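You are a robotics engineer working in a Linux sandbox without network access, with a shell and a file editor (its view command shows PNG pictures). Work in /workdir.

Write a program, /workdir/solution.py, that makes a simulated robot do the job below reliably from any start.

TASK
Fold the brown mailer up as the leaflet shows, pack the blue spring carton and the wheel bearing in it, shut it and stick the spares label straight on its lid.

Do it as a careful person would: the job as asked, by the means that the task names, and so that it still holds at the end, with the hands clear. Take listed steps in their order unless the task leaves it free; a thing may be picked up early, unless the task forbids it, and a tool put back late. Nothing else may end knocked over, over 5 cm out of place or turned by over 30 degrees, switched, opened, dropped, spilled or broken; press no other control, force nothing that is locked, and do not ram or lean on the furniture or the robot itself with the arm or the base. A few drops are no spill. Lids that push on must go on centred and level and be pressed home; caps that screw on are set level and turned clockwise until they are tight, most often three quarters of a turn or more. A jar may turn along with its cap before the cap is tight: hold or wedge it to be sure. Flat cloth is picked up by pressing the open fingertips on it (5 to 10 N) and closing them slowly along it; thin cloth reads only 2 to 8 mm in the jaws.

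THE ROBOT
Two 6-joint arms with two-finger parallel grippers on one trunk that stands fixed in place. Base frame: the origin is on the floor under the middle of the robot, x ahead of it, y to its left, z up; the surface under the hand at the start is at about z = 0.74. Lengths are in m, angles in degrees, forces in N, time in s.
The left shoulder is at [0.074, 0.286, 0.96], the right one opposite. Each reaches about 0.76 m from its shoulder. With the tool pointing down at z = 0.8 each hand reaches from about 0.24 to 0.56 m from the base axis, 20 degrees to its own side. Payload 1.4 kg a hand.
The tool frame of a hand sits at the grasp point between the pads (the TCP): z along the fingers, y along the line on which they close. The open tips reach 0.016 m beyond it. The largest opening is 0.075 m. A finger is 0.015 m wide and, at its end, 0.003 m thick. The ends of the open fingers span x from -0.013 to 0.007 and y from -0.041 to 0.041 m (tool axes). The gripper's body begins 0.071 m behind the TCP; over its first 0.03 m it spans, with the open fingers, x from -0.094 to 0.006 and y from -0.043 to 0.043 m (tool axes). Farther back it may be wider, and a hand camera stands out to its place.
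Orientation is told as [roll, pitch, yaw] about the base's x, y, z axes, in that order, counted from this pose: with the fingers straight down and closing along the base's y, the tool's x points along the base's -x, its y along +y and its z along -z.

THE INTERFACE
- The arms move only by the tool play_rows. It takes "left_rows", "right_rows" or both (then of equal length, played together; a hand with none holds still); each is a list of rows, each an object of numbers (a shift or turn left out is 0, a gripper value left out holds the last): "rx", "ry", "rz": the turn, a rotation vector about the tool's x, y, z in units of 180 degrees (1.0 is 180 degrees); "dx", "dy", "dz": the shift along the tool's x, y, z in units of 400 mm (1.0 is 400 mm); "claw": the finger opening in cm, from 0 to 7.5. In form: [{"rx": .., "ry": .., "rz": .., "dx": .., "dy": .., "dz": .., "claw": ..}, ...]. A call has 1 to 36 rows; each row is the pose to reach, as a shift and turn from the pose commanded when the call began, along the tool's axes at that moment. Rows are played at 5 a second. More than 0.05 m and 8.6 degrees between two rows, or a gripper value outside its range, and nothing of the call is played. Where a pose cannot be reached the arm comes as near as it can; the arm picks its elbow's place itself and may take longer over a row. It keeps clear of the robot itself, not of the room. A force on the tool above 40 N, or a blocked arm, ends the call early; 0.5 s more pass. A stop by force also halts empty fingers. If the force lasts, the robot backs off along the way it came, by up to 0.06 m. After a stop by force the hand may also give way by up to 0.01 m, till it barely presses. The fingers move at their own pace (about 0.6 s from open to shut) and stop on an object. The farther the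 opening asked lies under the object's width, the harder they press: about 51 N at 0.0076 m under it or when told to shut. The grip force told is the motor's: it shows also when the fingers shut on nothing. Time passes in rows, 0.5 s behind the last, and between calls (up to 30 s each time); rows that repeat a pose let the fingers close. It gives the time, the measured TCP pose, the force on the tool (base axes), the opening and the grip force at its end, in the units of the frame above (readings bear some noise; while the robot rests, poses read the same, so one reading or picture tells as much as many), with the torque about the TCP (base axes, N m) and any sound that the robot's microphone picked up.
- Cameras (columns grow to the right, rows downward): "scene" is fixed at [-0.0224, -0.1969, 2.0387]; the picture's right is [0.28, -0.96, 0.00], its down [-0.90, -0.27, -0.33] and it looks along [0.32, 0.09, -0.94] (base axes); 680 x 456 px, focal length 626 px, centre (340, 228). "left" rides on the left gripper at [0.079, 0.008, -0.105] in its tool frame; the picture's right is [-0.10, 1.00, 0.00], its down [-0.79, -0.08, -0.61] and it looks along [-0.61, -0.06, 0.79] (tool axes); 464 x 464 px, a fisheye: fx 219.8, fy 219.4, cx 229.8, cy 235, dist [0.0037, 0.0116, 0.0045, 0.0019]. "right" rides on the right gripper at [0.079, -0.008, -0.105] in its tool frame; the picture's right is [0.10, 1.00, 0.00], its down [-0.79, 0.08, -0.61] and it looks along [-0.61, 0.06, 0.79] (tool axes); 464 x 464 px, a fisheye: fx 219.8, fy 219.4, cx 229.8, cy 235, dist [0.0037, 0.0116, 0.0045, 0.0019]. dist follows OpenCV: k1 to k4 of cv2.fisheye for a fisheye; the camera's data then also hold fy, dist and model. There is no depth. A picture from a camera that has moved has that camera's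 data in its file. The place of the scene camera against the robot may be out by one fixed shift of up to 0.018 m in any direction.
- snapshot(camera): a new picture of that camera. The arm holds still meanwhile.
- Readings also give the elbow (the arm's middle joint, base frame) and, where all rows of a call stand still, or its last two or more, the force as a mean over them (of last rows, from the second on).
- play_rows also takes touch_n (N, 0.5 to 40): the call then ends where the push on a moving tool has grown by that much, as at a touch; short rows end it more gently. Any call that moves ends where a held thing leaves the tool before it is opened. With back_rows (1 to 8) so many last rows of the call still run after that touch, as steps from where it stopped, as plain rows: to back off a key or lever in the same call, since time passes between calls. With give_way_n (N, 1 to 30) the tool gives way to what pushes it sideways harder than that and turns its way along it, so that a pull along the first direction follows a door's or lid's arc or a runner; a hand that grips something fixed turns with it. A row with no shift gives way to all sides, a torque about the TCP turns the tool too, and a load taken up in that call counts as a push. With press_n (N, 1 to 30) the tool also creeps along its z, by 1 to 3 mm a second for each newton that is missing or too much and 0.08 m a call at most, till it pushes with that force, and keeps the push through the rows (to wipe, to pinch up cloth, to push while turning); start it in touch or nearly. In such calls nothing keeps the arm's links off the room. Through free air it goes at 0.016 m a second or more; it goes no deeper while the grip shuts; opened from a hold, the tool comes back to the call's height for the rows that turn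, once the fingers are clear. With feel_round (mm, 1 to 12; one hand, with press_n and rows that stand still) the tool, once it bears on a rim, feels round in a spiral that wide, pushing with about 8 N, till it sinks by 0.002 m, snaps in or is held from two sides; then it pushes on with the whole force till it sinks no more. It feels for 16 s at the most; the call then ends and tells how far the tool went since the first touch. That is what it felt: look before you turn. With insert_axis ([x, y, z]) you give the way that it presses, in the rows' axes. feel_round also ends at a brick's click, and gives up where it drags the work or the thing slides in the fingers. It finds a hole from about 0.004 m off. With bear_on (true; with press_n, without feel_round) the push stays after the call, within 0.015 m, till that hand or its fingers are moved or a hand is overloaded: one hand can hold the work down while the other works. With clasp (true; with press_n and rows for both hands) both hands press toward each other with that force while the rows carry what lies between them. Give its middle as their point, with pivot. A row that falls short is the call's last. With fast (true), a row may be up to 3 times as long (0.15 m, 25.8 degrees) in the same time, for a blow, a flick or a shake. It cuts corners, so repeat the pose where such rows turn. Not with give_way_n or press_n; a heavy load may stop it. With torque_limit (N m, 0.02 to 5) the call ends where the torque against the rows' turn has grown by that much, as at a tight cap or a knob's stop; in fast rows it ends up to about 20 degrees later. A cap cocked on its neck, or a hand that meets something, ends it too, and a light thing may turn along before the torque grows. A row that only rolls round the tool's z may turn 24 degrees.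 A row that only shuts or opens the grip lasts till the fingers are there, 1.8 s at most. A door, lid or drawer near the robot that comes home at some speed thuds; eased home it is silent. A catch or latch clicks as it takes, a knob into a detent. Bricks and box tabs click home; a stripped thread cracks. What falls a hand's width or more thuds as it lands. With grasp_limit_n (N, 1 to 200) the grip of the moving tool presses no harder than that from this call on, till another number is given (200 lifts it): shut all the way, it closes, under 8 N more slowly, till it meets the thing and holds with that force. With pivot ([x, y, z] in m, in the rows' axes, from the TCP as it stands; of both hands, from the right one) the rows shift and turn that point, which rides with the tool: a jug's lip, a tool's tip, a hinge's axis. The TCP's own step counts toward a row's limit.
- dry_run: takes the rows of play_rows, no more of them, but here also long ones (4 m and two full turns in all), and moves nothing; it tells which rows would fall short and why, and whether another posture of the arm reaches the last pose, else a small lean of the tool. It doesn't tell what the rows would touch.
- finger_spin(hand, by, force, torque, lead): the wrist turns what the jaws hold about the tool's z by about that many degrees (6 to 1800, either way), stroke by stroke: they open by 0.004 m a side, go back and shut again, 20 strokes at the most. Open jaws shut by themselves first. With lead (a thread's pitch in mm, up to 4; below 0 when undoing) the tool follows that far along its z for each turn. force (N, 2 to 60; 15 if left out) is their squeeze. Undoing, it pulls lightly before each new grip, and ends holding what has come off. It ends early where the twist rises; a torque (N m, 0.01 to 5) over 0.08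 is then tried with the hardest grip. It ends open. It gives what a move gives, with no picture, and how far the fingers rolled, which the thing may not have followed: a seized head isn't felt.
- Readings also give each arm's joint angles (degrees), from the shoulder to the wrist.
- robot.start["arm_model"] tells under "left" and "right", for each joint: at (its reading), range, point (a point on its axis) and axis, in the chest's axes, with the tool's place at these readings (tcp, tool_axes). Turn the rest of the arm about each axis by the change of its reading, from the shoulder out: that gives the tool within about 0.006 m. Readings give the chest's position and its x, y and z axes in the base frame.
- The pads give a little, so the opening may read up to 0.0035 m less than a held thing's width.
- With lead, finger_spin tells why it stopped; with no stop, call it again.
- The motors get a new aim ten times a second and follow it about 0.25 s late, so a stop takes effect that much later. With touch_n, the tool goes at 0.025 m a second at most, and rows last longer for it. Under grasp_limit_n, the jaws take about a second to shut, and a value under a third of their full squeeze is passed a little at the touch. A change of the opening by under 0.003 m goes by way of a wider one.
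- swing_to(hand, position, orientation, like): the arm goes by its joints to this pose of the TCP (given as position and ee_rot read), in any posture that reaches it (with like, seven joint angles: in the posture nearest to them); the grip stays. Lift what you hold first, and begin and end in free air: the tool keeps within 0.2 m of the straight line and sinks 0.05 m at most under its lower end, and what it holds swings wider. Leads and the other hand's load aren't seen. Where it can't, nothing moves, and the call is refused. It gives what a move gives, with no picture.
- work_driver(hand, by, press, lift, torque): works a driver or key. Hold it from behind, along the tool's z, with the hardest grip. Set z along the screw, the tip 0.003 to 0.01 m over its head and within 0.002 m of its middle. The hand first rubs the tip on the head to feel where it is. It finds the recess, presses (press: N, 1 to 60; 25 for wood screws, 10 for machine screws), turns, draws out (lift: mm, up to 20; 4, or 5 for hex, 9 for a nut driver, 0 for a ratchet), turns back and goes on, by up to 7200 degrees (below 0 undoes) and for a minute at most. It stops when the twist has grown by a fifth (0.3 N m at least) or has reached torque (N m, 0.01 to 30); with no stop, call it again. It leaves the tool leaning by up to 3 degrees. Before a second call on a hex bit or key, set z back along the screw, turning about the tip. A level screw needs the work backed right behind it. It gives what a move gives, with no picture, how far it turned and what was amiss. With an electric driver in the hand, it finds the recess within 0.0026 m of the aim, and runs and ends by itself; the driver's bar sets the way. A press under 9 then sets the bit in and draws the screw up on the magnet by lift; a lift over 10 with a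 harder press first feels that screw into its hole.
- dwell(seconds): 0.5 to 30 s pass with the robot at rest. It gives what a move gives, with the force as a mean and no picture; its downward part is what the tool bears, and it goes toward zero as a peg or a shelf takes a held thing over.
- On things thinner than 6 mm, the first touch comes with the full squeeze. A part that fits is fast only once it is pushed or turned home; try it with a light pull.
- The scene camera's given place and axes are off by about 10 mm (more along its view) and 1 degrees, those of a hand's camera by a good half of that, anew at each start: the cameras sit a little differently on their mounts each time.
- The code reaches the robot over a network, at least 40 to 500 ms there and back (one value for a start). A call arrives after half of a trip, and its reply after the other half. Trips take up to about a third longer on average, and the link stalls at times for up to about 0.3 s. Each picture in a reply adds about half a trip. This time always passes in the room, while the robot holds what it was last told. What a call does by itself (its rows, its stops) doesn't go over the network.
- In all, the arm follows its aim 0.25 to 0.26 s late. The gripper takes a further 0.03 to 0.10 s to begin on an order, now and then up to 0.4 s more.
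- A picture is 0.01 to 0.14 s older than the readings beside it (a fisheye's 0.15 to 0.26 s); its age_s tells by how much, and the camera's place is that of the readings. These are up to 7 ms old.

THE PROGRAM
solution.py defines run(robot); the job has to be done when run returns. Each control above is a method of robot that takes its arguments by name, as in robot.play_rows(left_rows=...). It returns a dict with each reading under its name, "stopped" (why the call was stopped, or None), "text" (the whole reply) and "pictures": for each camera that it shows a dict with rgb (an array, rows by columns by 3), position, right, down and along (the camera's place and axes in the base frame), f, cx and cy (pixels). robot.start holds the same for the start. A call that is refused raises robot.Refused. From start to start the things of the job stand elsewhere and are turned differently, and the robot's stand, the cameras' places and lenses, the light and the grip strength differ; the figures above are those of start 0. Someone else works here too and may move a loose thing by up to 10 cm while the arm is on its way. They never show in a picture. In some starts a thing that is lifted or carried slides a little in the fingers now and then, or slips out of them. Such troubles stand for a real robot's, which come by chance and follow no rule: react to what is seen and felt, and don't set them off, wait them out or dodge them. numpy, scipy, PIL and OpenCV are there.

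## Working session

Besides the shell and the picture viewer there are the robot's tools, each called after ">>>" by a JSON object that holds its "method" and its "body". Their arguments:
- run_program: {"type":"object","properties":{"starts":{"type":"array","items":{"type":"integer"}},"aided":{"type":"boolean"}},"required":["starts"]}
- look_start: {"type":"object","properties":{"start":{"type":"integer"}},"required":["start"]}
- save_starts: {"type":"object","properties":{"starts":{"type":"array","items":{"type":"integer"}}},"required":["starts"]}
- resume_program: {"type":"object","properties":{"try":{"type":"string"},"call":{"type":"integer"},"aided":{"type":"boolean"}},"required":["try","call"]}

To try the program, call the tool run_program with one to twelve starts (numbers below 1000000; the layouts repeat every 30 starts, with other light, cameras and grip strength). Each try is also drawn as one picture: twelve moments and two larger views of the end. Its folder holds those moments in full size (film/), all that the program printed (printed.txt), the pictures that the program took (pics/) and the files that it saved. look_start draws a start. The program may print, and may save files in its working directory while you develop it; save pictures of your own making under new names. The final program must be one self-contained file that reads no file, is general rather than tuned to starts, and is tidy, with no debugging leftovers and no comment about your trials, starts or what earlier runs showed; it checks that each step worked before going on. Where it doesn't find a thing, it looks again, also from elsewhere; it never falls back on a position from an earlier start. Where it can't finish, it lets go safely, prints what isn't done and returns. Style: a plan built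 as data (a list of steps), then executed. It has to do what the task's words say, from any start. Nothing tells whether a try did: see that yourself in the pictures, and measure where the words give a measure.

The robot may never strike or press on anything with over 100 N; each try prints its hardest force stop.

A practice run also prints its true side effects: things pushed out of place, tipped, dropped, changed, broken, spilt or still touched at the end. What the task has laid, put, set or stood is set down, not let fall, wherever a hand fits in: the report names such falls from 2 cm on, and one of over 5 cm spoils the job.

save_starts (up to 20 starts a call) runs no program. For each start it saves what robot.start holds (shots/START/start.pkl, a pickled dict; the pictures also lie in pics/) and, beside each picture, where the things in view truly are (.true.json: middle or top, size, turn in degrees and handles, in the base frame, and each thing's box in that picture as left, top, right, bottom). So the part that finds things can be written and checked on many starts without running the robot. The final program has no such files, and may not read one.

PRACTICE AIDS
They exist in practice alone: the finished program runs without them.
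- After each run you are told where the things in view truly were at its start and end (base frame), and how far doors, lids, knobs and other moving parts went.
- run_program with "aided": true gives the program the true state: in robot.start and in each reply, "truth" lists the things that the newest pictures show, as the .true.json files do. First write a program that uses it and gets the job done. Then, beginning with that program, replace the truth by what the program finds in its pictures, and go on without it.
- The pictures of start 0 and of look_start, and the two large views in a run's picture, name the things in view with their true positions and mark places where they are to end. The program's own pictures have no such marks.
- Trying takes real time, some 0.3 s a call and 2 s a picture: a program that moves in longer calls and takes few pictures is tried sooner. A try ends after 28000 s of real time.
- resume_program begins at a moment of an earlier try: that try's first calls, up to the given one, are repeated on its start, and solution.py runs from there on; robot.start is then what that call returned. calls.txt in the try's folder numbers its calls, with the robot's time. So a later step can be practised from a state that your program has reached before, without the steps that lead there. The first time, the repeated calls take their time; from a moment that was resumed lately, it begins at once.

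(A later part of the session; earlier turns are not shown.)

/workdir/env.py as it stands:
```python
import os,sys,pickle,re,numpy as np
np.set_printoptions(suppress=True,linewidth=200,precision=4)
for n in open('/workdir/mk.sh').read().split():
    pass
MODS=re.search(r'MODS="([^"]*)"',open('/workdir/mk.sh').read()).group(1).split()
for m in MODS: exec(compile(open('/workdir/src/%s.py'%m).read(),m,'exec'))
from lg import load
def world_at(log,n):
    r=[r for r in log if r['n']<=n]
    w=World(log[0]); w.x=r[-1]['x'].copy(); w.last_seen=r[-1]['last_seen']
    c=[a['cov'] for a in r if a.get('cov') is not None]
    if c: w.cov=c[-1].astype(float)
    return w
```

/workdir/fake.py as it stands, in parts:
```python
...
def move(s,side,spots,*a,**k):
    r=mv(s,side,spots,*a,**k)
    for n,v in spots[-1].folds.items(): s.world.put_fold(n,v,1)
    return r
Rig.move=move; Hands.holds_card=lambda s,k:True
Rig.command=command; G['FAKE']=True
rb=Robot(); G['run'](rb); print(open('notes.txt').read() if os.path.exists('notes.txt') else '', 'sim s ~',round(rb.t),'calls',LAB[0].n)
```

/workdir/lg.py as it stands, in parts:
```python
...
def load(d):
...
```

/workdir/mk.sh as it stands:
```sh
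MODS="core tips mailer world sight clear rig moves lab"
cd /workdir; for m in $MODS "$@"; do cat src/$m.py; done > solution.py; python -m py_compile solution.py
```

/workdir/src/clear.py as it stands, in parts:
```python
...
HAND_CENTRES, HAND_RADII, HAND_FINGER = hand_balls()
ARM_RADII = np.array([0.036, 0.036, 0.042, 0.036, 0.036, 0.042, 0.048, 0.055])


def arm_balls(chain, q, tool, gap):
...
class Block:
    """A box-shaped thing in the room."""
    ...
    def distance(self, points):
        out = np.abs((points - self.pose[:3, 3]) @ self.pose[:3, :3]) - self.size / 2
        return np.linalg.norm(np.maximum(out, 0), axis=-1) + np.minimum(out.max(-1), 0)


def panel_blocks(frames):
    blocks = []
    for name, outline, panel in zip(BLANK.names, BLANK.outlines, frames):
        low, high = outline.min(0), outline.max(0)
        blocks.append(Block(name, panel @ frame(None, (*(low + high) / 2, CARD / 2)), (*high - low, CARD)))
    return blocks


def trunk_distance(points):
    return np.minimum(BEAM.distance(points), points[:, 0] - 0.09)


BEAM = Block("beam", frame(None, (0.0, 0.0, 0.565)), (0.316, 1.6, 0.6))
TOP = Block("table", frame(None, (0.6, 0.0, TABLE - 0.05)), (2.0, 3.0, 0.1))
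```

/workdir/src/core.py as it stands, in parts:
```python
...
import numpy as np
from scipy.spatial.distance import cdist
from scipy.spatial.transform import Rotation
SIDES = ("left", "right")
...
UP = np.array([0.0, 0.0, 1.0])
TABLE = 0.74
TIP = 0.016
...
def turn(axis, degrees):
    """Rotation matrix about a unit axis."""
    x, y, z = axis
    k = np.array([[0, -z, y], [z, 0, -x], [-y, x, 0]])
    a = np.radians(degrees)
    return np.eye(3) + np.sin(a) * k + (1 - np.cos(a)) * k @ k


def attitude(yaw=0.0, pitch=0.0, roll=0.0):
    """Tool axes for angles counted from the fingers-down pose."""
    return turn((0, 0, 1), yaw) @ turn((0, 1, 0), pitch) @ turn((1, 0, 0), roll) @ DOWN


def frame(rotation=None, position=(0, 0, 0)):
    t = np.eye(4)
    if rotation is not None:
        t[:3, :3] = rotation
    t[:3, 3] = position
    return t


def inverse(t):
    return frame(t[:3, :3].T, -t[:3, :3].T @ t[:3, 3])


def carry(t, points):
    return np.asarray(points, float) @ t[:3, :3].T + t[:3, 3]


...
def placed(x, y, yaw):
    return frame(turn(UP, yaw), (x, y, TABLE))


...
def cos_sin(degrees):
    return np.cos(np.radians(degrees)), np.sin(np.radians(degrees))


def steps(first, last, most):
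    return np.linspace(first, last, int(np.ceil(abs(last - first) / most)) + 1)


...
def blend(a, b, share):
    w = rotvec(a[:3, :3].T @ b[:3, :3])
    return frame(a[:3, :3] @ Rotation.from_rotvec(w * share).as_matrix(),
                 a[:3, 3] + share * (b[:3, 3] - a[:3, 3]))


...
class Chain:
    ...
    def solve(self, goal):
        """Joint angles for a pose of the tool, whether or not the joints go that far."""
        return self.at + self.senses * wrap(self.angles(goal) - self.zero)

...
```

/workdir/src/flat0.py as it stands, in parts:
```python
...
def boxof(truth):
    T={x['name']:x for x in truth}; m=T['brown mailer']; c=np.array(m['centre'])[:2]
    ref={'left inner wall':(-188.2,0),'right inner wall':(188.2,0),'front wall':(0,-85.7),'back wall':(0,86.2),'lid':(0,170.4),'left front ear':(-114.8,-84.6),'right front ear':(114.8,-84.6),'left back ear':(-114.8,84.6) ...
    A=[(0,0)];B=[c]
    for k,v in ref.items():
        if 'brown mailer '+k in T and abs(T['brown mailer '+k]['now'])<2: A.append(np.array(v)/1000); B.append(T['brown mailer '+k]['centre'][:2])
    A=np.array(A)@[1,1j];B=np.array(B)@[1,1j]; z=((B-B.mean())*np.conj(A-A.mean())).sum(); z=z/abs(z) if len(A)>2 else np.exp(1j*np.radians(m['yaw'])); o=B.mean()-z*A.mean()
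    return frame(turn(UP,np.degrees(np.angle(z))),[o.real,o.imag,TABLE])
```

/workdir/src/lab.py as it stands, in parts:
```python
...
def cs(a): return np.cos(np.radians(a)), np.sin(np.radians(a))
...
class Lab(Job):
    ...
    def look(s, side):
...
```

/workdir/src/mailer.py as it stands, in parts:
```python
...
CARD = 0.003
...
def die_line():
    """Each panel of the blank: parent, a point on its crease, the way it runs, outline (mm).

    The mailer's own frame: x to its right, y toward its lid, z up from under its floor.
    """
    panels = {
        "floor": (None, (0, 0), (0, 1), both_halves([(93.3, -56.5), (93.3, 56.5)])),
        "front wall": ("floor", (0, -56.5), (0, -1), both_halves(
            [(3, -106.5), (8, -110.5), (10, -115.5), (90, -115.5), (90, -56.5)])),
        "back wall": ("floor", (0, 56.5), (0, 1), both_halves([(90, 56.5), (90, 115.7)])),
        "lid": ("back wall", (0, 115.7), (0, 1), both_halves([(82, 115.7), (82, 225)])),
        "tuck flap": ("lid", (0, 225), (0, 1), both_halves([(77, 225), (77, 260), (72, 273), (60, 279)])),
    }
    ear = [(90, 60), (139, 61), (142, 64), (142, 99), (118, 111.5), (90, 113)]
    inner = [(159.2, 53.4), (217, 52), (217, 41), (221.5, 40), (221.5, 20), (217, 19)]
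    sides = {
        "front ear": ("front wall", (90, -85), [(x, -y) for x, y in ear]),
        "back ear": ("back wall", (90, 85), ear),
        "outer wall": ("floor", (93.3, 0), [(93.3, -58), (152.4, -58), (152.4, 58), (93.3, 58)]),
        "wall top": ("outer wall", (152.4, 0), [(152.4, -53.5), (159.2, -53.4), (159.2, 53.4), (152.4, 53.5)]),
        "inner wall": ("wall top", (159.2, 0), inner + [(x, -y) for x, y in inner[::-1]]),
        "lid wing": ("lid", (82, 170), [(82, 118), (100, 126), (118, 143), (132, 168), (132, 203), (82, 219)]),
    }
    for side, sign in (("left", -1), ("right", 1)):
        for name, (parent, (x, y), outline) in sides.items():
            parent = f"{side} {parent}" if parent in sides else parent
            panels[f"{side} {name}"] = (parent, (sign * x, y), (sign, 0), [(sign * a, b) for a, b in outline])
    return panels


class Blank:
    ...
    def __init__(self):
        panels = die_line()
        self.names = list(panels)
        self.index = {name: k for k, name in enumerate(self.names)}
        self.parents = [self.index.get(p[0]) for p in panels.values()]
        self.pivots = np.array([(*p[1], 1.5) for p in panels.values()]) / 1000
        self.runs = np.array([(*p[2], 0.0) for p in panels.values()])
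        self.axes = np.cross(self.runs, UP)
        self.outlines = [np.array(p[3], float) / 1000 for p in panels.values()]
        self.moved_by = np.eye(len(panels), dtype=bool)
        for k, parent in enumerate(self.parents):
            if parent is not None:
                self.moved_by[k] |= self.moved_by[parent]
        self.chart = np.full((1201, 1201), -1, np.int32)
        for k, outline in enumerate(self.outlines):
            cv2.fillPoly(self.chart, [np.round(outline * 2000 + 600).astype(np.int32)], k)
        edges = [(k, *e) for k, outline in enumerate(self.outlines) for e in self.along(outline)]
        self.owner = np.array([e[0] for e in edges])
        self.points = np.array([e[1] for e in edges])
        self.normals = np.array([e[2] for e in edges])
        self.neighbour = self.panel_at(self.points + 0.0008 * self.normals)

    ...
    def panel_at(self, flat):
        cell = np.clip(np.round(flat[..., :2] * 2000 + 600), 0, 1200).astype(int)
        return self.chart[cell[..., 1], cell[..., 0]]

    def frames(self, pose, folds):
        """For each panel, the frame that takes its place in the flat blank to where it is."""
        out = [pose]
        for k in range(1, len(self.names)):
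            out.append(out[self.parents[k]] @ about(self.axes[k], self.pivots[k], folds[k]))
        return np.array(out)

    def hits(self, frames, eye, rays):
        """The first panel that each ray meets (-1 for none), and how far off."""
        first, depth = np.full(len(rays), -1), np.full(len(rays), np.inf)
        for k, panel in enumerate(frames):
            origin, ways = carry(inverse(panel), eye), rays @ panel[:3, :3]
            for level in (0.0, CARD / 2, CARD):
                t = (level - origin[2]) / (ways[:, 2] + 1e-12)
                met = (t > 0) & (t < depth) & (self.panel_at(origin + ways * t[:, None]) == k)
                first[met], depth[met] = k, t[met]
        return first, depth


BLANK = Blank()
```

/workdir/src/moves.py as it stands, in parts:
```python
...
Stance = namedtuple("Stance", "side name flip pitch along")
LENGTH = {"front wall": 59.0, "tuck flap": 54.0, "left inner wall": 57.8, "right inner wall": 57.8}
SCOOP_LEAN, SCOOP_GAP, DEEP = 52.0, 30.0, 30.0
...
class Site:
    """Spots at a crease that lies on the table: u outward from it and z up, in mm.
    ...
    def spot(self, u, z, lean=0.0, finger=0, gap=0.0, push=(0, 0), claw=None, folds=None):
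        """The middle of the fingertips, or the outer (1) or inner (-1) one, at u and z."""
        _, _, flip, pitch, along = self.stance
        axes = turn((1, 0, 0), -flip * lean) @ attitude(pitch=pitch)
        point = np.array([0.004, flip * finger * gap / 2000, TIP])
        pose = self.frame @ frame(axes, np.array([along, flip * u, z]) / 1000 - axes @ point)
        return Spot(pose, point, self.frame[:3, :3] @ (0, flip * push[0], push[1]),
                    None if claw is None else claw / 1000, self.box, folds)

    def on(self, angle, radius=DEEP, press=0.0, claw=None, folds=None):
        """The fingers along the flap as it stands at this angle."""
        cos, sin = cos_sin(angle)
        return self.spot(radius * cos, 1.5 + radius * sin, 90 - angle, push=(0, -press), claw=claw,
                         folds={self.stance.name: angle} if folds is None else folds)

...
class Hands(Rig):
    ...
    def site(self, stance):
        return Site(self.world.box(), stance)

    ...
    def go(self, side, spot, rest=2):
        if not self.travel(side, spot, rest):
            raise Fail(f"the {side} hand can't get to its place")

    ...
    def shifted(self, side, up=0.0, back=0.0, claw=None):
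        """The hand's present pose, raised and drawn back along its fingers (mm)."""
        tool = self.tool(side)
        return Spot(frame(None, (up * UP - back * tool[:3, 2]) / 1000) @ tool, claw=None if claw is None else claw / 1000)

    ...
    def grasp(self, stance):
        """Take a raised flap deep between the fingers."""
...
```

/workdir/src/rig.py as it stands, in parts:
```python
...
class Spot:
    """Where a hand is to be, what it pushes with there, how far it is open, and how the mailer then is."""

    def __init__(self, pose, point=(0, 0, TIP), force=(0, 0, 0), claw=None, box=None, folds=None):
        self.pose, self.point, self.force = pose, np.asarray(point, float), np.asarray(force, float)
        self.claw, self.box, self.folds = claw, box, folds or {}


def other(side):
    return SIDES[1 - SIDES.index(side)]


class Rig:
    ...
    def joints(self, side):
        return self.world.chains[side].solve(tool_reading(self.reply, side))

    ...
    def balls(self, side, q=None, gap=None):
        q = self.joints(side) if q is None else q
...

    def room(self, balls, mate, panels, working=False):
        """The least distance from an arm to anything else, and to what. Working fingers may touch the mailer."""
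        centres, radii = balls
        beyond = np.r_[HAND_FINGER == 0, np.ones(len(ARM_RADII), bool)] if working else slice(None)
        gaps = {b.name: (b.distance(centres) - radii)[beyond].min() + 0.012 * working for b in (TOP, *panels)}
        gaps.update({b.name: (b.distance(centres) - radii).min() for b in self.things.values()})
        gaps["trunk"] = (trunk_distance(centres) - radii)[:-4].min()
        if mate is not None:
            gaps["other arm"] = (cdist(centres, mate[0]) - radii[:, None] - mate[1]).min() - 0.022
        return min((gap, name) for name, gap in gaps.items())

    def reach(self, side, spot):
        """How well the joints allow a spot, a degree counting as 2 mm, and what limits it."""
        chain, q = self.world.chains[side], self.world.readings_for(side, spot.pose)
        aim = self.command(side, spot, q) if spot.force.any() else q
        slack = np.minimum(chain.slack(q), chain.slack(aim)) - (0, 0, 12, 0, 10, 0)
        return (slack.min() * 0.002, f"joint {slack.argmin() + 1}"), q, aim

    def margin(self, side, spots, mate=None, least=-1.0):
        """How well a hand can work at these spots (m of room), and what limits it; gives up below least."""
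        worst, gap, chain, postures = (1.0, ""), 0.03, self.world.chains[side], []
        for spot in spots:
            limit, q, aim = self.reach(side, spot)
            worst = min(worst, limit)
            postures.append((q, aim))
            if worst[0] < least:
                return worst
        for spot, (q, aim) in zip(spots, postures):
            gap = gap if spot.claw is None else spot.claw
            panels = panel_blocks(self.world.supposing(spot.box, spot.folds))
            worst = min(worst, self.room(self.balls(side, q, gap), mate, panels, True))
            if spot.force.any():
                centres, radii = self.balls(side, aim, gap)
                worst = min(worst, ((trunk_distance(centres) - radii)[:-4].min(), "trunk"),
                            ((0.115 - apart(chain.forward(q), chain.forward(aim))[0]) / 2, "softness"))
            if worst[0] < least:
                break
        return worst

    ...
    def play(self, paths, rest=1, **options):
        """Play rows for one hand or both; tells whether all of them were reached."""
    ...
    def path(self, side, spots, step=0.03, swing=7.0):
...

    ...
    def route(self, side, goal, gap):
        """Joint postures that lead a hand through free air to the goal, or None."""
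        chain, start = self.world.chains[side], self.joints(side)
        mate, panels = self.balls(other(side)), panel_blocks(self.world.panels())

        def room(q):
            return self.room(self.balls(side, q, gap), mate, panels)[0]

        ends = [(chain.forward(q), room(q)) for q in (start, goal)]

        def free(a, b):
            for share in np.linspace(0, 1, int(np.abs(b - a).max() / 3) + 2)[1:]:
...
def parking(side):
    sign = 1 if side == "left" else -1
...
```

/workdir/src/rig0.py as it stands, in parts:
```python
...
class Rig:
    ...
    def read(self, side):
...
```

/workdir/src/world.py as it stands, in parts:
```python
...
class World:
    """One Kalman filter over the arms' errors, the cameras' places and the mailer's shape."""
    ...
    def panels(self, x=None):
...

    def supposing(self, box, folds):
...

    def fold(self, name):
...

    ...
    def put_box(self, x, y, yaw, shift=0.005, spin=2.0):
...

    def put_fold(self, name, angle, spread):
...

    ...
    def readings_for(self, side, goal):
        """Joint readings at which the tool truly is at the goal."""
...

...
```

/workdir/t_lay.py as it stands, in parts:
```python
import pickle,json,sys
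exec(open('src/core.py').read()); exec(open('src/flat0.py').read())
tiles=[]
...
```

View /workdir/v/a.png

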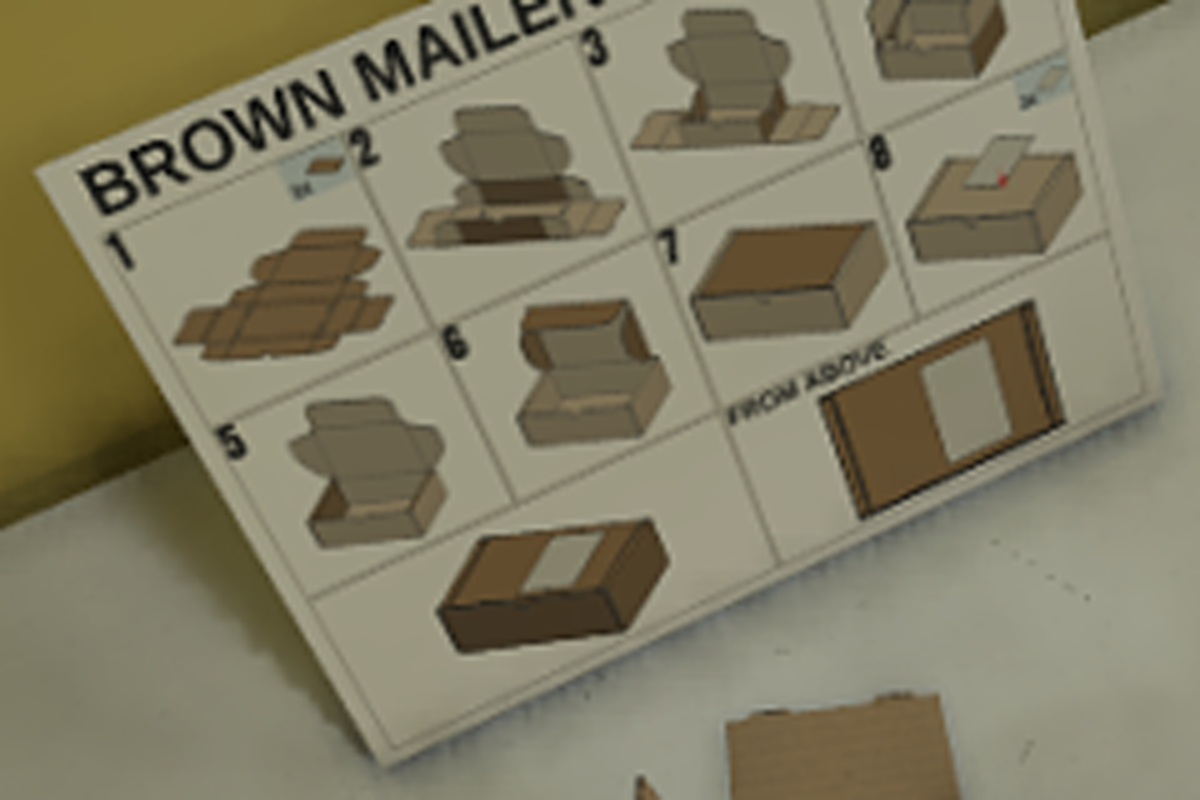

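```bash
cd /workdir && python - <<'E'
import re
def sub(path,a,b,n=1):
    s=open(path).read(); assert a in s,(path,a); open(path,'w').write(s.replace(a,b,n))
sub('src/mailer.py','''        edges = [(k, *e) for k''','''        hulls = [ConvexHull(outline).equations for outline in self.outlines]
        self.hulls = np.array([np.resize(hull, (max(map(len, hulls)), 3)) for hull in hulls])
        edges = [(k, *e) for k''')
sub('src/mailer.py','''    def hits(self''','''    def rim(self, frames):
        owners = frames[self.owner]
        return np.einsum("nij,nj->ni", owners[:, :3, :3], self.points) + owners[:, :3, 3]

    def distances(self, frames, points):
        """For each panel, how far the points are from it."""
        local = (points - frames[:, None, :3, 3]) @ frames[:, :3, :3]
        beside = (local[..., :2] @ self.hulls[..., :2].transpose(0, 2, 1) + self.hulls[:, None, :, 2]).max(-1)
        return np.hypot(np.maximum(beside, 0), np.maximum(np.abs(local[..., 2] - CARD / 2) - CARD / 2, 0))

    def hits(self''')
sub('src/core.py','from scipy.spatial.distance','from scipy.spatial import ConvexHull\nfrom scipy.spatial.distance')
s=open('src/clear.py').read()
s=s[:s.index('def panel_blocks')]+s[s.index('def trunk_distance'):]
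s=s.replace('''TOP = Block("table", frame(None, (0.6, 0.0, TABLE - 0.05)), (2.0, 3.0, 0.1))\n''','')
s=s.replace('''0.048, 0.055])\n''','''0.048, 0.055])\nIS_FINGER = np.r_[HAND_FINGER != 0, np.zeros(len(ARM_RADII), bool)]\n''')
open('src/clear.py','w').write(s)
s=open('src/rig.py').read()
a,b=s.index('    def room(self'),s.index('    def reach(self')
s=s[:a]+'''    def room(self, balls, mate, panels, touch=None):
        """The least distance from an arm to anything else, and to what.

        At work (touch names the panels that the fingers may meet) the table and the fingers need less of it.
        """
        centres, radii = balls
        card, table = BLANK.distances(panels, centres) - radii, centres[:, 2] - radii - TABLE
        if touch is not None:
            lying = panels[:, 2, 2] > 0.995
            card += 0.012 * (lying[:, None] | IS_FINGER)
            card[np.outer(lying | [name in touch for name in BLANK.names], IS_FINGER)] = 1.0
            table = table[~IS_FINGER] + 0.012
        gaps = dict(zip(BLANK.names, card.min(1)), table=table.min(), trunk=(trunk_distance(centres) - radii)[:-4].min())
        gaps.update({b.name: (b.distance(centres) - radii).min() for b in self.things.values()})
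        if mate is not None:
            gaps["other arm"] = (cdist(centres, mate[0]) - radii[:, None] - mate[1]).min() - 0.022
        return min((gap, name) for name, gap in gaps.items())

'''+s[b:]
s=s.replace('''            panels = panel_blocks(self.world.supposing(spot.box, spot.folds))
            worst = min(worst, self.room(self.balls(side, q, gap), mate, panels, True))''','''            panels = self.world.supposing(spot.box, spot.folds)
            worst = min(worst, self.room(self.balls(side, q, gap), mate, panels, spot.touch))''')
s=s.replace('panel_blocks(self.world.panels())','self.world.panels()')
s=s.replace('''claw=None, box=None, folds=None):
        self.pose''','''claw=None, box=None, folds=None, touch=()):
        self.pose''').replace("self.claw, self.box, self.folds = claw, box, folds or {}","self.claw, self.box, self.folds, self.touch = claw, box, folds or {}, touch")
open('src/rig.py','w').write(s)
sub('src/moves.py','None if claw is None else claw / 1000, self.box, folds)','None if claw is None else claw / 1000, self.box, folds, (self.stance.name,))')
E
cat > off.py <<'E'
from env import *
import time
st=pickle.load(open('/workdir/shots/5/start.pkl','rb'))
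class Off(Job):
    def __init__(s):
        s.world=World(st); s.reply=dict(st); s.things={}; s.aim={k:s.joints(k) for k in SIDES}
        s.far={k:s.balls(k,s.world.chains[k].solve(parking(k))) for k in SIDES}
    def set(s,**f):
        for n in BLANK.names[1:]:
            k=''.join(w[0] for w in n.split())
            if k in f: s.world.put_fold(n,f[k],1)
    def at(s,side,spot,gap=0): return s.balls(side,s.world.readings_for(side,spot.pose),gap if spot.claw is None else spot.claw)
x=Off()
def show(m): return '%3.0f %s'%(m[0]*1000,''.join(w[0] for w in m[1].split()).ljust(3))
E
cat > t_c.py <<'E'
from off import *
print(x.world.chains[R].limits.T)
def finger_skin():
    return np.array([(x, f*(3+0.25*s), 16-s) for s in range(0,76,2) for f in (-1,0,1) for x in np.linspace(6,-2-0.77*s,5)])/1000
SKIN=finger_skin()
def pushing(w,box,folds,name,flat,axes,off=0):
    k=BLANK.index[name]; P=w.supposing(box,folds)[k]; A=box[:3,:3]@axes
    pose=frame(A,carry(P,(*np.array(flat)/1000,0))-A@(0.002,0,TIP))
    loc=carry(inverse(P)@pose,SKIN); over=BLANK.panel_at(loc)==k
    d=loc[over,2].max()+off/1000; top=loc[over][loc[over,2].argmax()]
    sp=Spot(frame(None,-d*P[:3,2])@pose,claw=0,box=box,folds=folds,touch=(name,)); sp.info=(d*1000,*top[:2]*1000); return sp
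x.set(fw=88,bw=83,tf=20)
def att(yaw,pitch,lean): return turn((0,1,0),lean)@attitude(90+yaw,pitch)
for yc in (0,.1,.2):
  box=placed(.44,yc,-90); x.world.put_box(.44,yc,-90)
  H=[(x.margin(L,[Site(box,Stance(L,'front wall',f,p,a*f)).on(88,claw=3)]),f,p,a) for f in (1,-1) for p in (-15,-30,-42) for a in (45,-45)]
  print([(show(h[0]),*h[1:],carry(inverse(box),Site(box,Stance(L,'front wall',h[1],h[2],h[3]*h[1])).on(88).pose@(0,0,-.1,1))[:0].size if 0 else (carry(inverse(box)@Site(box,Stance(L,'front wall',h[1],h[2],h[3]*h[1])).on(88).pose,[(0,0,0),(0,0,-.1)])[:,0]*1000).round().tolist()) for h in H if h[0][0]>0])
E
python t_c.py
```

```text
[[-148.  -88.    2.  -88.    2. -118.]
 [ 173.  118.  175.   88.  178.  118.]]
[(' 40 lfe', -1, -15, 45, [-45.0, -71.0]), (' 31 rfe', -1, -15, -45, [45.0, 19.0]), (' 32 lfe', -1, -30, 45, [-50.0, -100.0]), (' 19 fw ', -1, -30, -45, [40.0, -10.0]), (' 24 lfe', -1, -42, 45, [-53.0, -120.0])]
[('  2 j6 ', 1, -15, 45, [-45.0, -19.0]), (' 40 lfe', -1, -15, 45, [-45.0, -71.0]), (' 31 rfe', -1, -15, -45, [45.0, 19.0]), (' 32 lfe', -1, -30, 45, [-50.0, -100.0]), (' 19 fw ', -1, -30, -45, [40.0, -10.0]), (' 24 lfe', -1, -42, 45, [-53.0, -120.0])]
[(' 31 lfe', 1, -15, 45, [-45.0, -19.0]), ('  5 j6 ', 1, -15, -45, [45.0, 71.0]), (' 14 j6 ', 1, -30, 45, [-40.0, 10.0]), (' 40 lfe', -1, -15, 45, [-45.0, -71.0]), (' 31 rfe', -1, -15, -45, [45.0, 19.0]), (' 32 lfe', -1, -30, 45, [-50.0, -100.0]), (' 19 fw ', -1, -30, -45, [40.0, -10.0]), (' 24 lfe', -1, -42, 45, [-53.0, -120.0])]
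```

```bash
cd /workdir && python - <<'E'
s=open('t_c.py').read(); s=s[:s.index('def att(')].replace("print(x.world.chains[R].limits.T)\n","")
open('t_c0.py','w').write(s)
E
cat > t_c.py <<'E'
from t_c0 import *
L,R=SIDES
yc=.1
box=placed(.44,yc,-90); x.world.put_box(.44,yc,-90)
mate=x.at(L,Site(box,Stance(L,'front wall',-1,-30,45)).on(88,claw=3)); x.reply['right_finger_gap']=0
def att(yaw,pitch,roll): return attitude(90+yaw,pitch,roll)
for name,sg in (('right front ear',-1),('right back ear',1)):
  x.set(rfe=90 if sg>0 else 0)
  print(name)
  for ang in (0,45,90,130,168):
    res=[]
    for yaw,p,r in product((-45,0,30,60,90),(-10,-20,-30,-40,-50),(-30,-15,0,15,30,40)):
        sp=pushing(x.world,box,{name:ang},name,(127,sg*78),att(yaw,p,r),8 if ang==0 else 0)
        m=x.margin(R,[sp],mate,0)
        if m[0]>0.01 and sp.info[0]<8+(ang==0)*8: res.append((round(m[0],3),yaw,p,r,m[1],np.round(sp.info).astype(int).tolist()))
    res.sort(reverse=True); print(' ',ang,len(res),res[:5])
E
time python t_c.py
```

```text
right front ear
  0 10 [(np.float64(0.03), 0, -40, 40, 'other arm', [16, 141, -92]), (np.float64(0.023), -45, -10, 40, 'other arm', [15, 141, -99]), (np.float64(0.019), -45, -20, 40, 'other arm', [12, 137, -99]), (np.float64(0.017), 0, -50, 30, 'other arm', [12, 130, -80]), (np.float64(0.015), -45, -30, 40, 'other arm', [12, 127, -82])]
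  45 11 [(np.float64(0.027), 0, -10, 40, 'other arm', [7, 142, -99]), (np.float64(0.026), 30, -40, 40, 'other arm', [4, 141, -90]), (np.float64(0.024), 0, -20, 40, 'other arm', [4, 128, -81]), (np.float64(0.023), 0, -30, 40, 'other arm', [3, 127, -82]), (np.float64(0.022), 0, -40, 40, 'other arm', [3, 127, -82])]
  90 1 [(np.float64(0.01), 30, -50, 40, 'other arm', [3, 127, -82])]
  130 0 []
  168 0 []
right back ear
  0 1 [(np.float64(0.011), 60, -50, 30, 'right lid wing', [15, 142, 85])]
  45 7 [(np.float64(0.028), 0, -40, 40, 'right lid wing', [7, 141, 87]), (np.float64(0.023), 30, -50, 30, 'table', [3, 130, 75]), (np.float64(0.014), 30, -40, 40, 'right lid wing', [3, 130, 76]), (np.float64(0.014), 30, -50, 40, 'table', [3, 130, 76]), (np.float64(0.014), 0, -50, 40, 'table', [8, 142, 84])]
  90 2 [(np.float64(0.012), 30, -50, 40, 'right lid wing', [3, 128, 82]), (np.float64(0.01), 0, -30, 40, 'right lid wing', [2, 131, 77])]
  130 0 []
  168 0 []
real	0m2.511s
user	0m2.680s
sys	0m0.032s
```

```bash
cd /workdir && cat > t_c.py <<'E'
from t_c0 import *
L,R=SIDES
yc=.1
box=placed(.44,yc,-90); x.world.put_box(.44,yc,-90)
mate=x.at(L,Site(box,Stance(L,'front wall',-1,-42,70)).on(88,claw=3)); x.reply['right_finger_gap']=0
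def att(az,lean,yaw):
    # hand leans by lean toward azimuth az (box frame, 0=+x, -90=-y); yaw = where the camera points
    c,s=cos_sin(az); return turn((-s,c,0),lean)@attitude(yaw+180)
for name,sg in (('right front ear',-1),('right back ear',1)):
  x.set(rfe=90 if sg>0 else 0)
  print(name)
  for ang in (0,45,90,130,168):
    res=[]
    for az,le,yaw in product((20,0,-20,-40,-60,-80),(20,30,40,50),(-90,-60,-30,0,30)):
        sp=pushing(x.world,box,{name:ang},name,(127,sg*80),att(az,le,yaw),8 if ang==0 else 0)
        m=x.margin(R,[sp],mate,-.02)
        if sp.info[0]<22+(ang==0)*8: res.append((round(m[0]*1000),az,le,yaw,show(m)[4:],np.round(sp.info).astype(int).tolist()))
    res.sort(reverse=True); print(' ',ang,sum(r[0]>15 for r in res),*res[:5])
E
time python t_c.py
```

```text
right front ear
  0 7 (35, 0, 50, -90, 'oa ', [30, 138, -100]) (32, 0, 40, -90, 'oa ', [30, 135, -102]) (32, -20, 50, -90, 'oa ', [21, 142, -96]) (31, -40, 50, -90, 'oa ', [15, 141, -100]) (28, -20, 40, -90, 'oa ', [23, 141, -99])
  45 8 (27, 0, 50, -60, 'oa ', [6, 137, -101]) (27, 0, 50, -90, 'oa ', [6, 140, -92]) (25, -20, 50, -90, 'oa ', [4, 128, -83]) (24, -40, 50, -90, 'oa ', [3, 128, -84]) (22, -20, 40, -90, 'oa ', [5, 140, -100])
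  90 0 (13, -20, 50, -90, 'oa ', [3, 123, -81]) (7, 0, 50, -60, 'rlw', [3, 129, -83]) (0, -40, 50, -90, 'oa ', [3, 123, -80]) (-1, -20, 50, -60, 'oa ', [3, 128, -84]) (-1, -20, 40, -90, 'oa ', [3, 123, -81])
  130 0 (-1, 0, 50, -90, 'rlw', [4, 125, -82]) (-3, 0, 40, -90, 'rlw', [4, 125, -82]) (-4, 20, 50, -90, 'rlw', [3, 125, -83]) (-4, 0, 50, -60, 'oa ', [3, 123, -81]) (-4, -20, 50, -90, 'oa ', [5, 125, -81])
  168 0 (-15, 20, 50, -90, 'oa ', [4, 128, -83]) (-18, 20, 50, -60, 'rlw', [4, 126, -82]) (-18, 20, 40, -90, 'rlw', [4, 128, -83]) (-18, 0, 50, -90, 'oa ', [4, 128, -82]) (-19, 0, 50, -60, 'oa ', [5, 126, -81])
right back ear
  0 3 (29, 0, 50, -90, 'rlw', [14, 138, 100]) (24, -20, 50, -90, 'rlw', [22, 138, 99]) (23, 0, 50, -60, 'rlw', [18, 142, 99]) (12, 0, 40, -90, 'rlw', [15, 135, 102]) (10, -20, 50, -60, 'rlw', [27, 142, 98])
  45 6 (23, -20, 50, -90, 'rlw', [5, 128, 81]) (21, 0, 50, -90, 'rlw', [4, 129, 82]) (21, -60, 50, -90, 'oa ', [14, 142, 92]) (20, -40, 50, -60, 'oa ', [7, 141, 87]) (20, -40, 50, -90, 'rlw', [8, 142, 94])
  90 0 (7, -20, 50, -60, 'rlw', [3, 126, 84]) (7, -40, 50, -90, 'oa ', [3, 131, 79]) (2, -40, 40, -90, 'oa ', [3, 131, 79]) (-2, 0, 50, -90, 'rlw', [2, 131, 82]) (-2, -20, 50, -90, 'rlw', [3, 131, 81])
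  130 0 (-2, 20, 50, -90, 'rlw', [13, 91, 107]) (-3, 0, 50, -90, 'rlw', [4, 125, 83]) (-3, -40, 50, -90, 'oa ', [3, 126, 84]) (-4, -20, 40, -90, 'rlw', [4, 126, 83]) (-7, 0, 40, -90, 'rlw', [6, 104, 111])
  168 0 (-9, -40, 50, -90, 'rlw', [3, 123, 81]) (-11, -20, 50, -60, 'rlw', [10, 102, 112]) (-12, 20, 50, 30, 'rlw', [17, 93, 113]) (-12, -20, 50, -90, 'rlw', [10, 90, 102]) (-12, -20, 40, -60, 'rlw', [13, 108, 112])
real	0m2.367s
user	0m2.499s
sys	0m0.063s
```

```bash
cd /workdir && sed -i "s/-1,-42,70/-1,-35,-55/" t_c.py && python t_c.py
```

```text
right front ear
  0 102 (54, 0, 40, -90, 'rfe', [30, 135, -102]) (52, -20, 50, -90, 'fw ', [21, 142, -96]) (52, -20, 40, -60, 'fw ', [24, 138, -101]) (52, -20, 40, -90, 'fw ', [23, 141, -99]) (52, -20, 30, -90, 'fw ', [24, 137, -100])
  45 101 (46, -20, 50, -60, 'fw ', [3, 126, -84]) (46, -20, 40, -60, 'fw ', [5, 131, -103]) (45, -20, 50, -90, 'fw ', [4, 128, -83]) (45, -40, 40, -60, 'fw ', [4, 126, -106]) (45, -40, 30, -90, 'fw ', [7, 135, -101])
  90 63 (35, -20, 50, -30, 'rlw', [3, 126, -83]) (35, -20, 50, -60, 'rlw', [3, 128, -84]) (35, -40, 50, -90, 'fw ', [3, 123, -80]) (34, 0, 50, 0, 'rlw', [3, 130, -83]) (34, -40, 40, -90, 'fw ', [3, 123, -80])
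  130 36 (32, 0, 40, 0, 'fw ', [6, 123, -108]) (31, 0, 50, 0, 'fw ', [4, 126, -83]) (29, -20, 50, -90, 'fw ', [5, 125, -81]) (29, -80, 20, -90, 'tf ', [15, 123, -108]) (28, 0, 30, 30, 'fw ', [13, 113, -111])
  168 11 (18, 20, 40, 30, 'fw ', [9, 121, -110]) (18, -20, 30, -60, 'rlw', [12, 116, -110]) (18, -40, 20, -90, 'fw ', [9, 128, -106]) (18, -60, 20, -90, 'fw ', [12, 130, -105]) (17, 20, 50, 30, 'fw ', [7, 116, -112])
right back ear
  0 3 (29, 0, 50, -90, 'rlw', [14, 138, 100]) (24, -20, 50, -90, 'rlw', [22, 138, 99]) (23, 0, 50, -60, 'rlw', [18, 142, 99]) (12, 0, 40, -90, 'rlw', [15, 135, 102]) (10, -20, 50, -60, 'rlw', [27, 142, 98])
  45 15 (36, -20, 50, 30, 'rlw', [12, 142, 90]) (34, -40, 50, 0, 'fw ', [21, 141, 99]) (28, -60, 50, -90, 'rlw', [14, 142, 92]) (27, -40, 50, 30, 'fw ', [19, 141, 95]) (27, -60, 50, -60, 'fw ', [14, 142, 95])
  90 29 (25, -40, 30, 0, 'rlw', [10, 137, 101]) (24, -20, 50, 0, 'rlw', [3, 131, 82]) (24, -40, 50, -60, 'rlw', [3, 127, 84]) (24, -80, 20, 0, 'rfe', [20, 137, 101]) (23, -40, 50, -90, 'rlw', [3, 131, 79])
  130 7 (24, -80, 40, -90, 'rfe', [4, 127, 83]) (21, -60, 50, -60, 'rfe', [3, 129, 83]) (20, -20, 50, 30, 'fw ', [2, 129, 84]) (19, -20, 40, 30, 'rlw', [3, 130, 83]) (19, -60, 50, -90, 'rfe', [3, 127, 84])
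  168 1 (20, -80, 50, -90, 'bw ', [3, 129, 84]) (10, -40, 40, 30, 'rfe', [4, 124, 81]) (10, -40, 40, 0, 'rlw', [2, 130, 83]) (10, -60, 50, -90, 'rlw', [2, 123, 82]) (8, -60, 50, -60, 'rlw', [3, 125, 83])
```

```bash
cd /workdir && cat > t_c.py <<'E'
from t_c0 import *
L,R=SIDES
yc=.1
box=placed(.44,yc,-90); x.world.put_box(.44,yc,-90)
mate=x.at(L,Site(box,Stance(L,'front wall',-1,-35,-55)).on(88,claw=3)); x.reply['right_finger_gap']=0
def att(az,lean,yaw):
    c,s=cos_sin(az); return turn((-s,c,0),lean)@attitude(yaw+180)
from scipy.optimize import minimize
rng=np.random.default_rng(0)
name='right back ear'; keys=(0,40,90,168)
def cost(p,v=False):
    P=p[:12].reshape(4,3); out=[]
    for bw in (82,):
      x.set(bw=bw)
      for ang in (-1,20,40,65,90,115,140,168):
        a=[np.interp(ang,keys,P[:,i]) for i in range(3)]
        sp=pushing(x.world,box,{name:max(ang,0)},name,(127,p[12]),att(*a),12 if ang<0 else 0)
        m=x.margin(R,[sp],mate)
        # contact high up is bad late in the sweep
        pen=max(0,sp.info[2]-92)*(ang>110)*.5+max(0,sp.info[0]-14-12*(ang<0))*.7
        out.append(m[0]*1000-pen)
        if v: print(ang,np.round(a),show(m),np.round(sp.info))
    return -min(out)-0.1*np.mean(out)
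for rfe in (0,90):
    x.set(rfe=rfe)
    p=np.array([0,50,-90,-30,50,-90,-50,50,-90,-80,48,-90,80.]); c=cost(p)
    for it in range(700):
        q=p+rng.normal(size=13)*np.r_[[8,3,10]*4,2]*(rng.random(13)<.3); q[12]=np.clip(q[12],74,88); d=cost(q)
        if d<c: p,c=q,d
    print(rfe,np.round(p),c); cost(p,True)
E
time python t_c.py
```

```text
0 [  -5.   59.  -88.  -33.   56. -127.  -47.   52.  -95.  -86.   49.  -94.   88.] -23.89480005662845
-1 [ -5.  59. -88.]  41 rlw [ 20. 137. 101.]
20 [ -19.   57. -108.]  46 riw [  6. 137. 101.]
40 [ -33.   56. -127.]  47 t   [  4. 126.  90.]
65 [ -40.   54. -111.]  41 rlw [  5. 128.  89.]
90 [-47.  52. -95.]  36 rlw [  3. 131.  87.]
115 [-59.  51. -95.]  37 rfe [  2. 126.  92.]
140 [-72.  50. -95.]  34 rfe [  3. 127.  92.]
168 [-86.  49. -94.]  20 bw  [  3. 129.  92.]
90 [   4.   52.  -98.  -43.   57. -116.  -29.   60. -112.  -88.   49.  -93.   88.] -23.64097317223967
-1 [  4.  52. -98.]  38 rlw [ 17. 142.  91.]
20 [ -20.   55. -107.]  42 rlw [  6. 137. 101.]
40 [ -43.   57. -116.]  48 bw  [  8. 140. 101.]
65 [ -36.   58. -114.]  46 bw  [  5. 128.  89.]
90 [ -29.   60. -112.]  36 rfe [  3. 130.  89.]
115 [ -48.   56. -106.]  23 rfe [  2. 132.  88.]
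140 [ -67.   53. -100.]  24 rfe [  3. 127.  92.]
168 [-88.  49. -93.]  20 bw  [  3. 129.  91.]
real	0m22.297s
user	0m22.041s
sys	0m0.140s
```

```bash
cd /workdir && cat > src/x12.py <<'E'
FAKE=False
RESUME=lambda s:('019_start5',114)
SKIN=np.array([(x, f*(3+0.25*s), 16-s) for s in range(0,76,2) for f in (-1,0,1) for x in np.linspace(6,-2-0.77*s,5)])/1000
SIGN={L:-1,R:1}
def leaning(side,toward,lean,camera):
    """Hand axes in the mailer's frame; bearings count from straight out to that side toward the lid."""
    toward,camera=(toward,camera) if side==R else (180-toward,180-camera)
    c,s=cos_sin(toward); return turn((-s,c,0),lean)@attitude(camera+180)
def pushing(w,box,folds,name,flat,axes,off=0,push=0):
    k=BLANK.index[name]; P=w.supposing(box,folds)[k]; A=box[:3,:3]@axes
    pose=frame(A,carry(P,(*np.array(flat)/1000,0))-A@(0.002,0,TIP))
    loc=carry(inverse(P)@pose,SKIN); d=loc[BLANK.panel_at(loc)==k,2].max()+off/1000
    return Spot(frame(None,-d*P[:3,2])@pose,force=push*P[:3,2],claw=0,box=box,folds=folds,touch=(name,))
def ear_spot(x,box,side,end,ang,off=0,push=0):
    name=f'{side} {end} ear'
    axes=leaning(side,-max(ang,0)/2,52,-95) if end=='back' else leaning(side,-35,28,-80)
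    return pushing(x.world,box,{name:ang},name,(127*SIGN[side],86 if end=='back' else -85),axes,off,push)
def holder(side): return Stance(side,'front wall',SIGN[side],-35,-55)
def hold(box,side,press=0,lift=0): return Site(frame(None,lift/1000*UP)@box,holder(side)).on(88,press=press)
def ear(x,box,side,end,top=168):
    name=f'{side} {end} ear'; a0=x.world.fold(name)
    sp=ear_spot(x,box,side,end,a0,16); far=Spot(frame(None,-.03*sp.pose[:3,2])@sp.pose,claw=0)
    x.go(side,far); x.look(side); box=x.world.box()
    x.move(side,[ear_spot(x,box,side,end,a0,16),ear_spot(x,box,side,end,a0,2)],.012,tag='at')
    for a,b in ((a0,60),(60,120),(120,top)):
        x.move(side,[ear_spot(x,box,side,end,t,0,2) for t in steps(a,b,12)],.012,5,rest=2,tag='e%d'%b)
    x.move(side,[ear_spot(x,box,side,end,t) for t in steps(top,84,14)],.02,tag='back')
    x.move(side,[ear_spot(x,box,side,end,84,8),x.shifted(side,30,25)],.02,tag='off')
def wall_site(box,side,lift=0): return Site(frame(None,lift/1000*UP)@box,Stance(side,f'{side} outer wall',-SIGN[side],-27,0))
def wspot(box,side,u,z,lean,finger,gap,folds,push=(0,0),lift=0,claw=None):
    names=[f'{side} {n}' for n in ('outer wall','wall top','inner wall')]
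    sp=wall_site(box,side,lift).spot(u,z,lean,finger,gap,push,gap if claw is None else claw,dict(zip(names,folds))); sp.touch=names+[f'{side} front ear',f'{side} back ear']; return sp
def side_wall(x,side):
    H=other(side); box=x.world.box()
    x.move(H,[hold(box,H,0,38)],.012,rest=2,tag='lift')
    x.go(side,wspot(box,side,150,-5,50,0,0,(0,0,0),lift=38)); x.look(side)
    x.move(side,[wspot(box,side,140,-26,50,0,0,(0,0,0),lift=38),wspot(box,side,108,-26,50,0,0,(0,0,0),lift=38)],.01,tag='under')
    def up(a,r=106,lift=38):
        c,s=cs(a); return wspot(box,side,r*c+4*s,r*s-4*c,50,0,0,(a+5,0,0),(-1.5*s,1.5*c),lift)
    x.move(side,[up(a) for a in (0,15,30)],.012,rest=2,tag='up30'); x.look('scene')
    x.play({side:x.path(side,[up(45,lift=25),up(60,lift=10),up(75,lift=0)],.012),H:x.path(H,[hold(box,H,0,0),hold(box,H,10)],.008)},tag='up75')
    x.move(side,[up(88,108,0)],.012,rest=2,tag='up88')
    x.move(side,[wspot(box,side,2,108,50,-1,g,(90,0,0),(-2,0)) for g in (12,24,36,48,60,74)],.012,rest=2,tag='open'); x.look('scene')
    x.move(side,[wspot(box,side,-22,105,50,-1,74,(90,15,15),(-3,-1.5)),wspot(box,side,2.5,33,50,1,74,(90,28,28),(-2,-2.5))],.01,rest=2,tag='tops')
    for le,g,z,t,p in ((35,66,30,40,(-1,-3)),(20,57,28,52,(-1,-3)),(10,50,26,62,(-1,-2)),(0,44,24,72,(0,-2))):
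        x.move(side,[wspot(box,side,2.5,z,le,1,g,(90,t,t),p)],.01,4,rest=2,tag='roll%d'%le)
    x.look('scene')
    x.move(side,[wspot(box,side,2,22,0,1,g,(90,90,90)) for g in (36,28,20,14)],.01,rest=2,tag='close',grasp_limit_n=35)
    x.move(side,[wspot(box,side,2,22,0,1,9,(90,90,90),claw=0)],rest=5,tag='squeeze')
    x.move(side,[wspot(box,side,-3,22,0,0,34,(90,90,90))],rest=3,tag='let')
    x.move(side,[wspot(box,side,-3,85,0,0,34,(90,90,90))],.015,rest=2,tag='out',grasp_limit_n=200); x.look('scene')
def take_hold(x,side):
    st=holder(side); site,a=x.grasp(st); return site.box
def job(x):
    x.strict=1
    x.things['leaflet']=Block('leaflet',frame(None,(.76,.1,.84)),(.1,.32,.2))
    if FAKE: x.set_fake()
    b=take_hold(x,L); A=placed(.44,.13,-90)
    x.move(L,[hold(blend(b,A,s),L,0,6) for s in (0,.25,.5,.75,1)]+[hold(A,L,0,0),hold(A,L,10)],.015,5,tag='turn')
    x.world.put_box(.44,.13,-90,.008,3); x.look('scene')
    for end in ('back','front'): ear(x,x.world.box(),R,end)
    x.look('scene')
    side_wall(x,R)
E
cat >> fake.py <<'E'
E
sed -i 's/^Rig.command=command; /Lab.set_fake=lambda s:None\nRig.command=command; /' fake.py
sh mk.sh x12 && python fake.py 5 | cut -c1-200 | tail -30
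```

```text
134 TIGHT r -40 feeder side_wall
135 TIGHT r -14 feeder side_wall
 sim s ~ 86 calls 148
```

```bash
cd /workdir && sed -i 's/hold(box,H,0,38)/hold(box,H,0,115)/; s/lift=38/lift=115/g; s/up(45,lift=25),up(60,lift=10),up(75,lift=0)/up(45,lift=77),up(60,lift=38),up(75,lift=0)/; s/H:x.path(H,\[hold(box,H,0,0),hold(box,H,10)\],.008)/H:x.path(H,[hold(box,H,0,0),hold(box,H,10)],.014)/' src/x12.py && sh mk.sh x12 && python fake.py 5 | cut -c1-200 | tail -30
```

```text
 sim s ~ 87 calls 148
```

>>> {"method": "resume_program", "body": {"try": "019_start5", "call": 114, "aided": true}}

```text
start 5: the program ran to its end; ended at 436 s after 45 calls; force stops 0; side effects: sp box front is still touched; picture: runs/020_start5/film.png
truly, at the start (base frame, m): brown mailer middle [0.385, 0.005, 0.741], turned 9.0 degrees; blue spring carton middle [0.534, 0.252, 0.749], turned 119.0 degrees; brown mailer inside top [0.384, 0.008, 0.743], turned 9.0 degrees; wheel bearing middle [0.501, 0.423, 0.748], turned -44.0 degrees; spares label middle [0.414, -0.232, 0.815], turned -107.0 degrees; brown mailer left front ear middle [0.285, -0.097, 0.741], turned to -0.0 degrees (shut 90.0, open 0.0); brown mailer left outer wall middle [0.263, -0.015, 0.741], turned to -0.0 degrees (shut 90.0, open 0.0); brown mailer left wall top middle [0.231, -0.02, 0.741], turned to -0.0 degrees (shut 90.0, open 0.0); brown mailer left inner wall middle [0.199, -0.025, 0.741], turned to -0.0 degrees (shut 90.0, open 0.0); brown mailer front wall middle [0.398, -0.08, 0.741], turned to 0.0 degrees (shut 90.0, open 0.0); brown mailer left back ear middle [0.258, 0.07, 0.741], turned to 0.0 degrees (shut 90.0, open 0.0); label feeder middle [0.45, -0.243, 0.777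], turned -107.0 degrees; brown mailer back wall middle [0.371, 0.09, 0.741], turned to -0.0 degrees (shut 90.0, open 0.0); brown mailer tuck flap middle [0.345, 0.253, 0.741], turned to -0.0 degrees (shut 90.0, open 0.0); brown mailer right front ear middle [0.511, -0.061, 0.741], turned to -0.0 degrees (shut 90.0, open 0.0); brown mailer left lid wing middle [0.255, 0.157, 0.741], turned to 0.0 degrees (shut 90.0, open 0.0)
truly, at the end (base frame, m): brown mailer middle [0.441, 0.135, 0.742], turned -89.0 degrees; blue spring carton middle [0.313, 0.497, 0.749], turned -120.0 degrees; brown mailer inside top [0.445, 0.135, 0.743], turned -89.0 degrees; wheel bearing middle [0.56, 0.423, 0.748], turned -49.0 degrees; spares label middle [0.414, -0.232, 0.815], turned -107.0 degrees; brown mailer left front ear middle [0.378, 0.249, 0.769], turned to -8.3 degrees (shut 90.0, open 0.0); brown mailer front wall middle [0.384, 0.134, 0.771], turned to 88.0 degrees (shut 90.0, open 0.0); brown mailer right front ear middle [0.41, 0.044, 0.771], turned to 89.3 degrees (shut 90.0, open 0.0); brown mailer right back ear middle [0.49, 0.045, 0.778], turned to 86.8 degrees (shut 90.0, open 0.0); brown mailer right outer wall middle [0.443, 0.012, 0.742], turned to 0.6 degrees (shut 90.0, open 0.0); brown mailer left outer wall middle [0.439, 0.258, 0.742], turned to 0.3 degrees (shut 90.0, open 0.0); brown mailer right wall top middle [0.444, -0.021, 0.742], turned to 0.0 degrees (shut 90.0, open 0.0); brown mailer right lid wing middle [0.552, 0.033, 0.844], turned to 0.3 degrees (shut 90.0, open 0.0); brown mailer left wall top middle [0.438, 0.291, 0.742], turned to -0.0 degrees (shut 90.0, open 0.0); brown mailer right inner wall middle [0.444, -0.053, 0.742], turned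 to -0.0 degrees (shut 90.0, open 0.0); brown mailer back wall middle [0.511, 0.136, 0.768], turned to 62.3 degrees (shut 90.0, open 0.0)
truly, parts that move: brown mailer left front ear turns from 90 (shut) to 0 (open) degrees: -0 at the start, -19.9 to 0.2 on the way, -8.3 at the end; brown mailer left outer wall turns from 90 (shut) to 0 (open) degrees: -0 at the start, -0 to 0.4 on the way, 0.3 at the end; brown mailer left wall top turns from 90 (shut) to 0 (open) degrees: -0 at the start, -0.1 to -0 on the way, -0 at the end; brown mailer left inner wall turns from 90 (shut) to 0 (open) degrees: -0 at the start, -0 to -0 on the way, 0 at the end; brown mailer front wall turns from 90 (shut) to 0 (open) degrees: 0 at the start, 0 to 145.1 on the way, 88 at the end; brown mailer left back ear turns from 90 (shut) to 0 (open) degrees: 0 at the start, -5.6 to 0.4 on the way, -1.2 at the end; brown mailer back wall turns from 90 (shut) to 0 (open) degrees: -0 at the start, -0.1 to 138.4 on the way, 62.3 at the end; brown mailer tuck flap turns from 90 (shut) to 0 (open) degrees: -0 at the start, -1 to 70.5 on the way, 21.2 at the end
```

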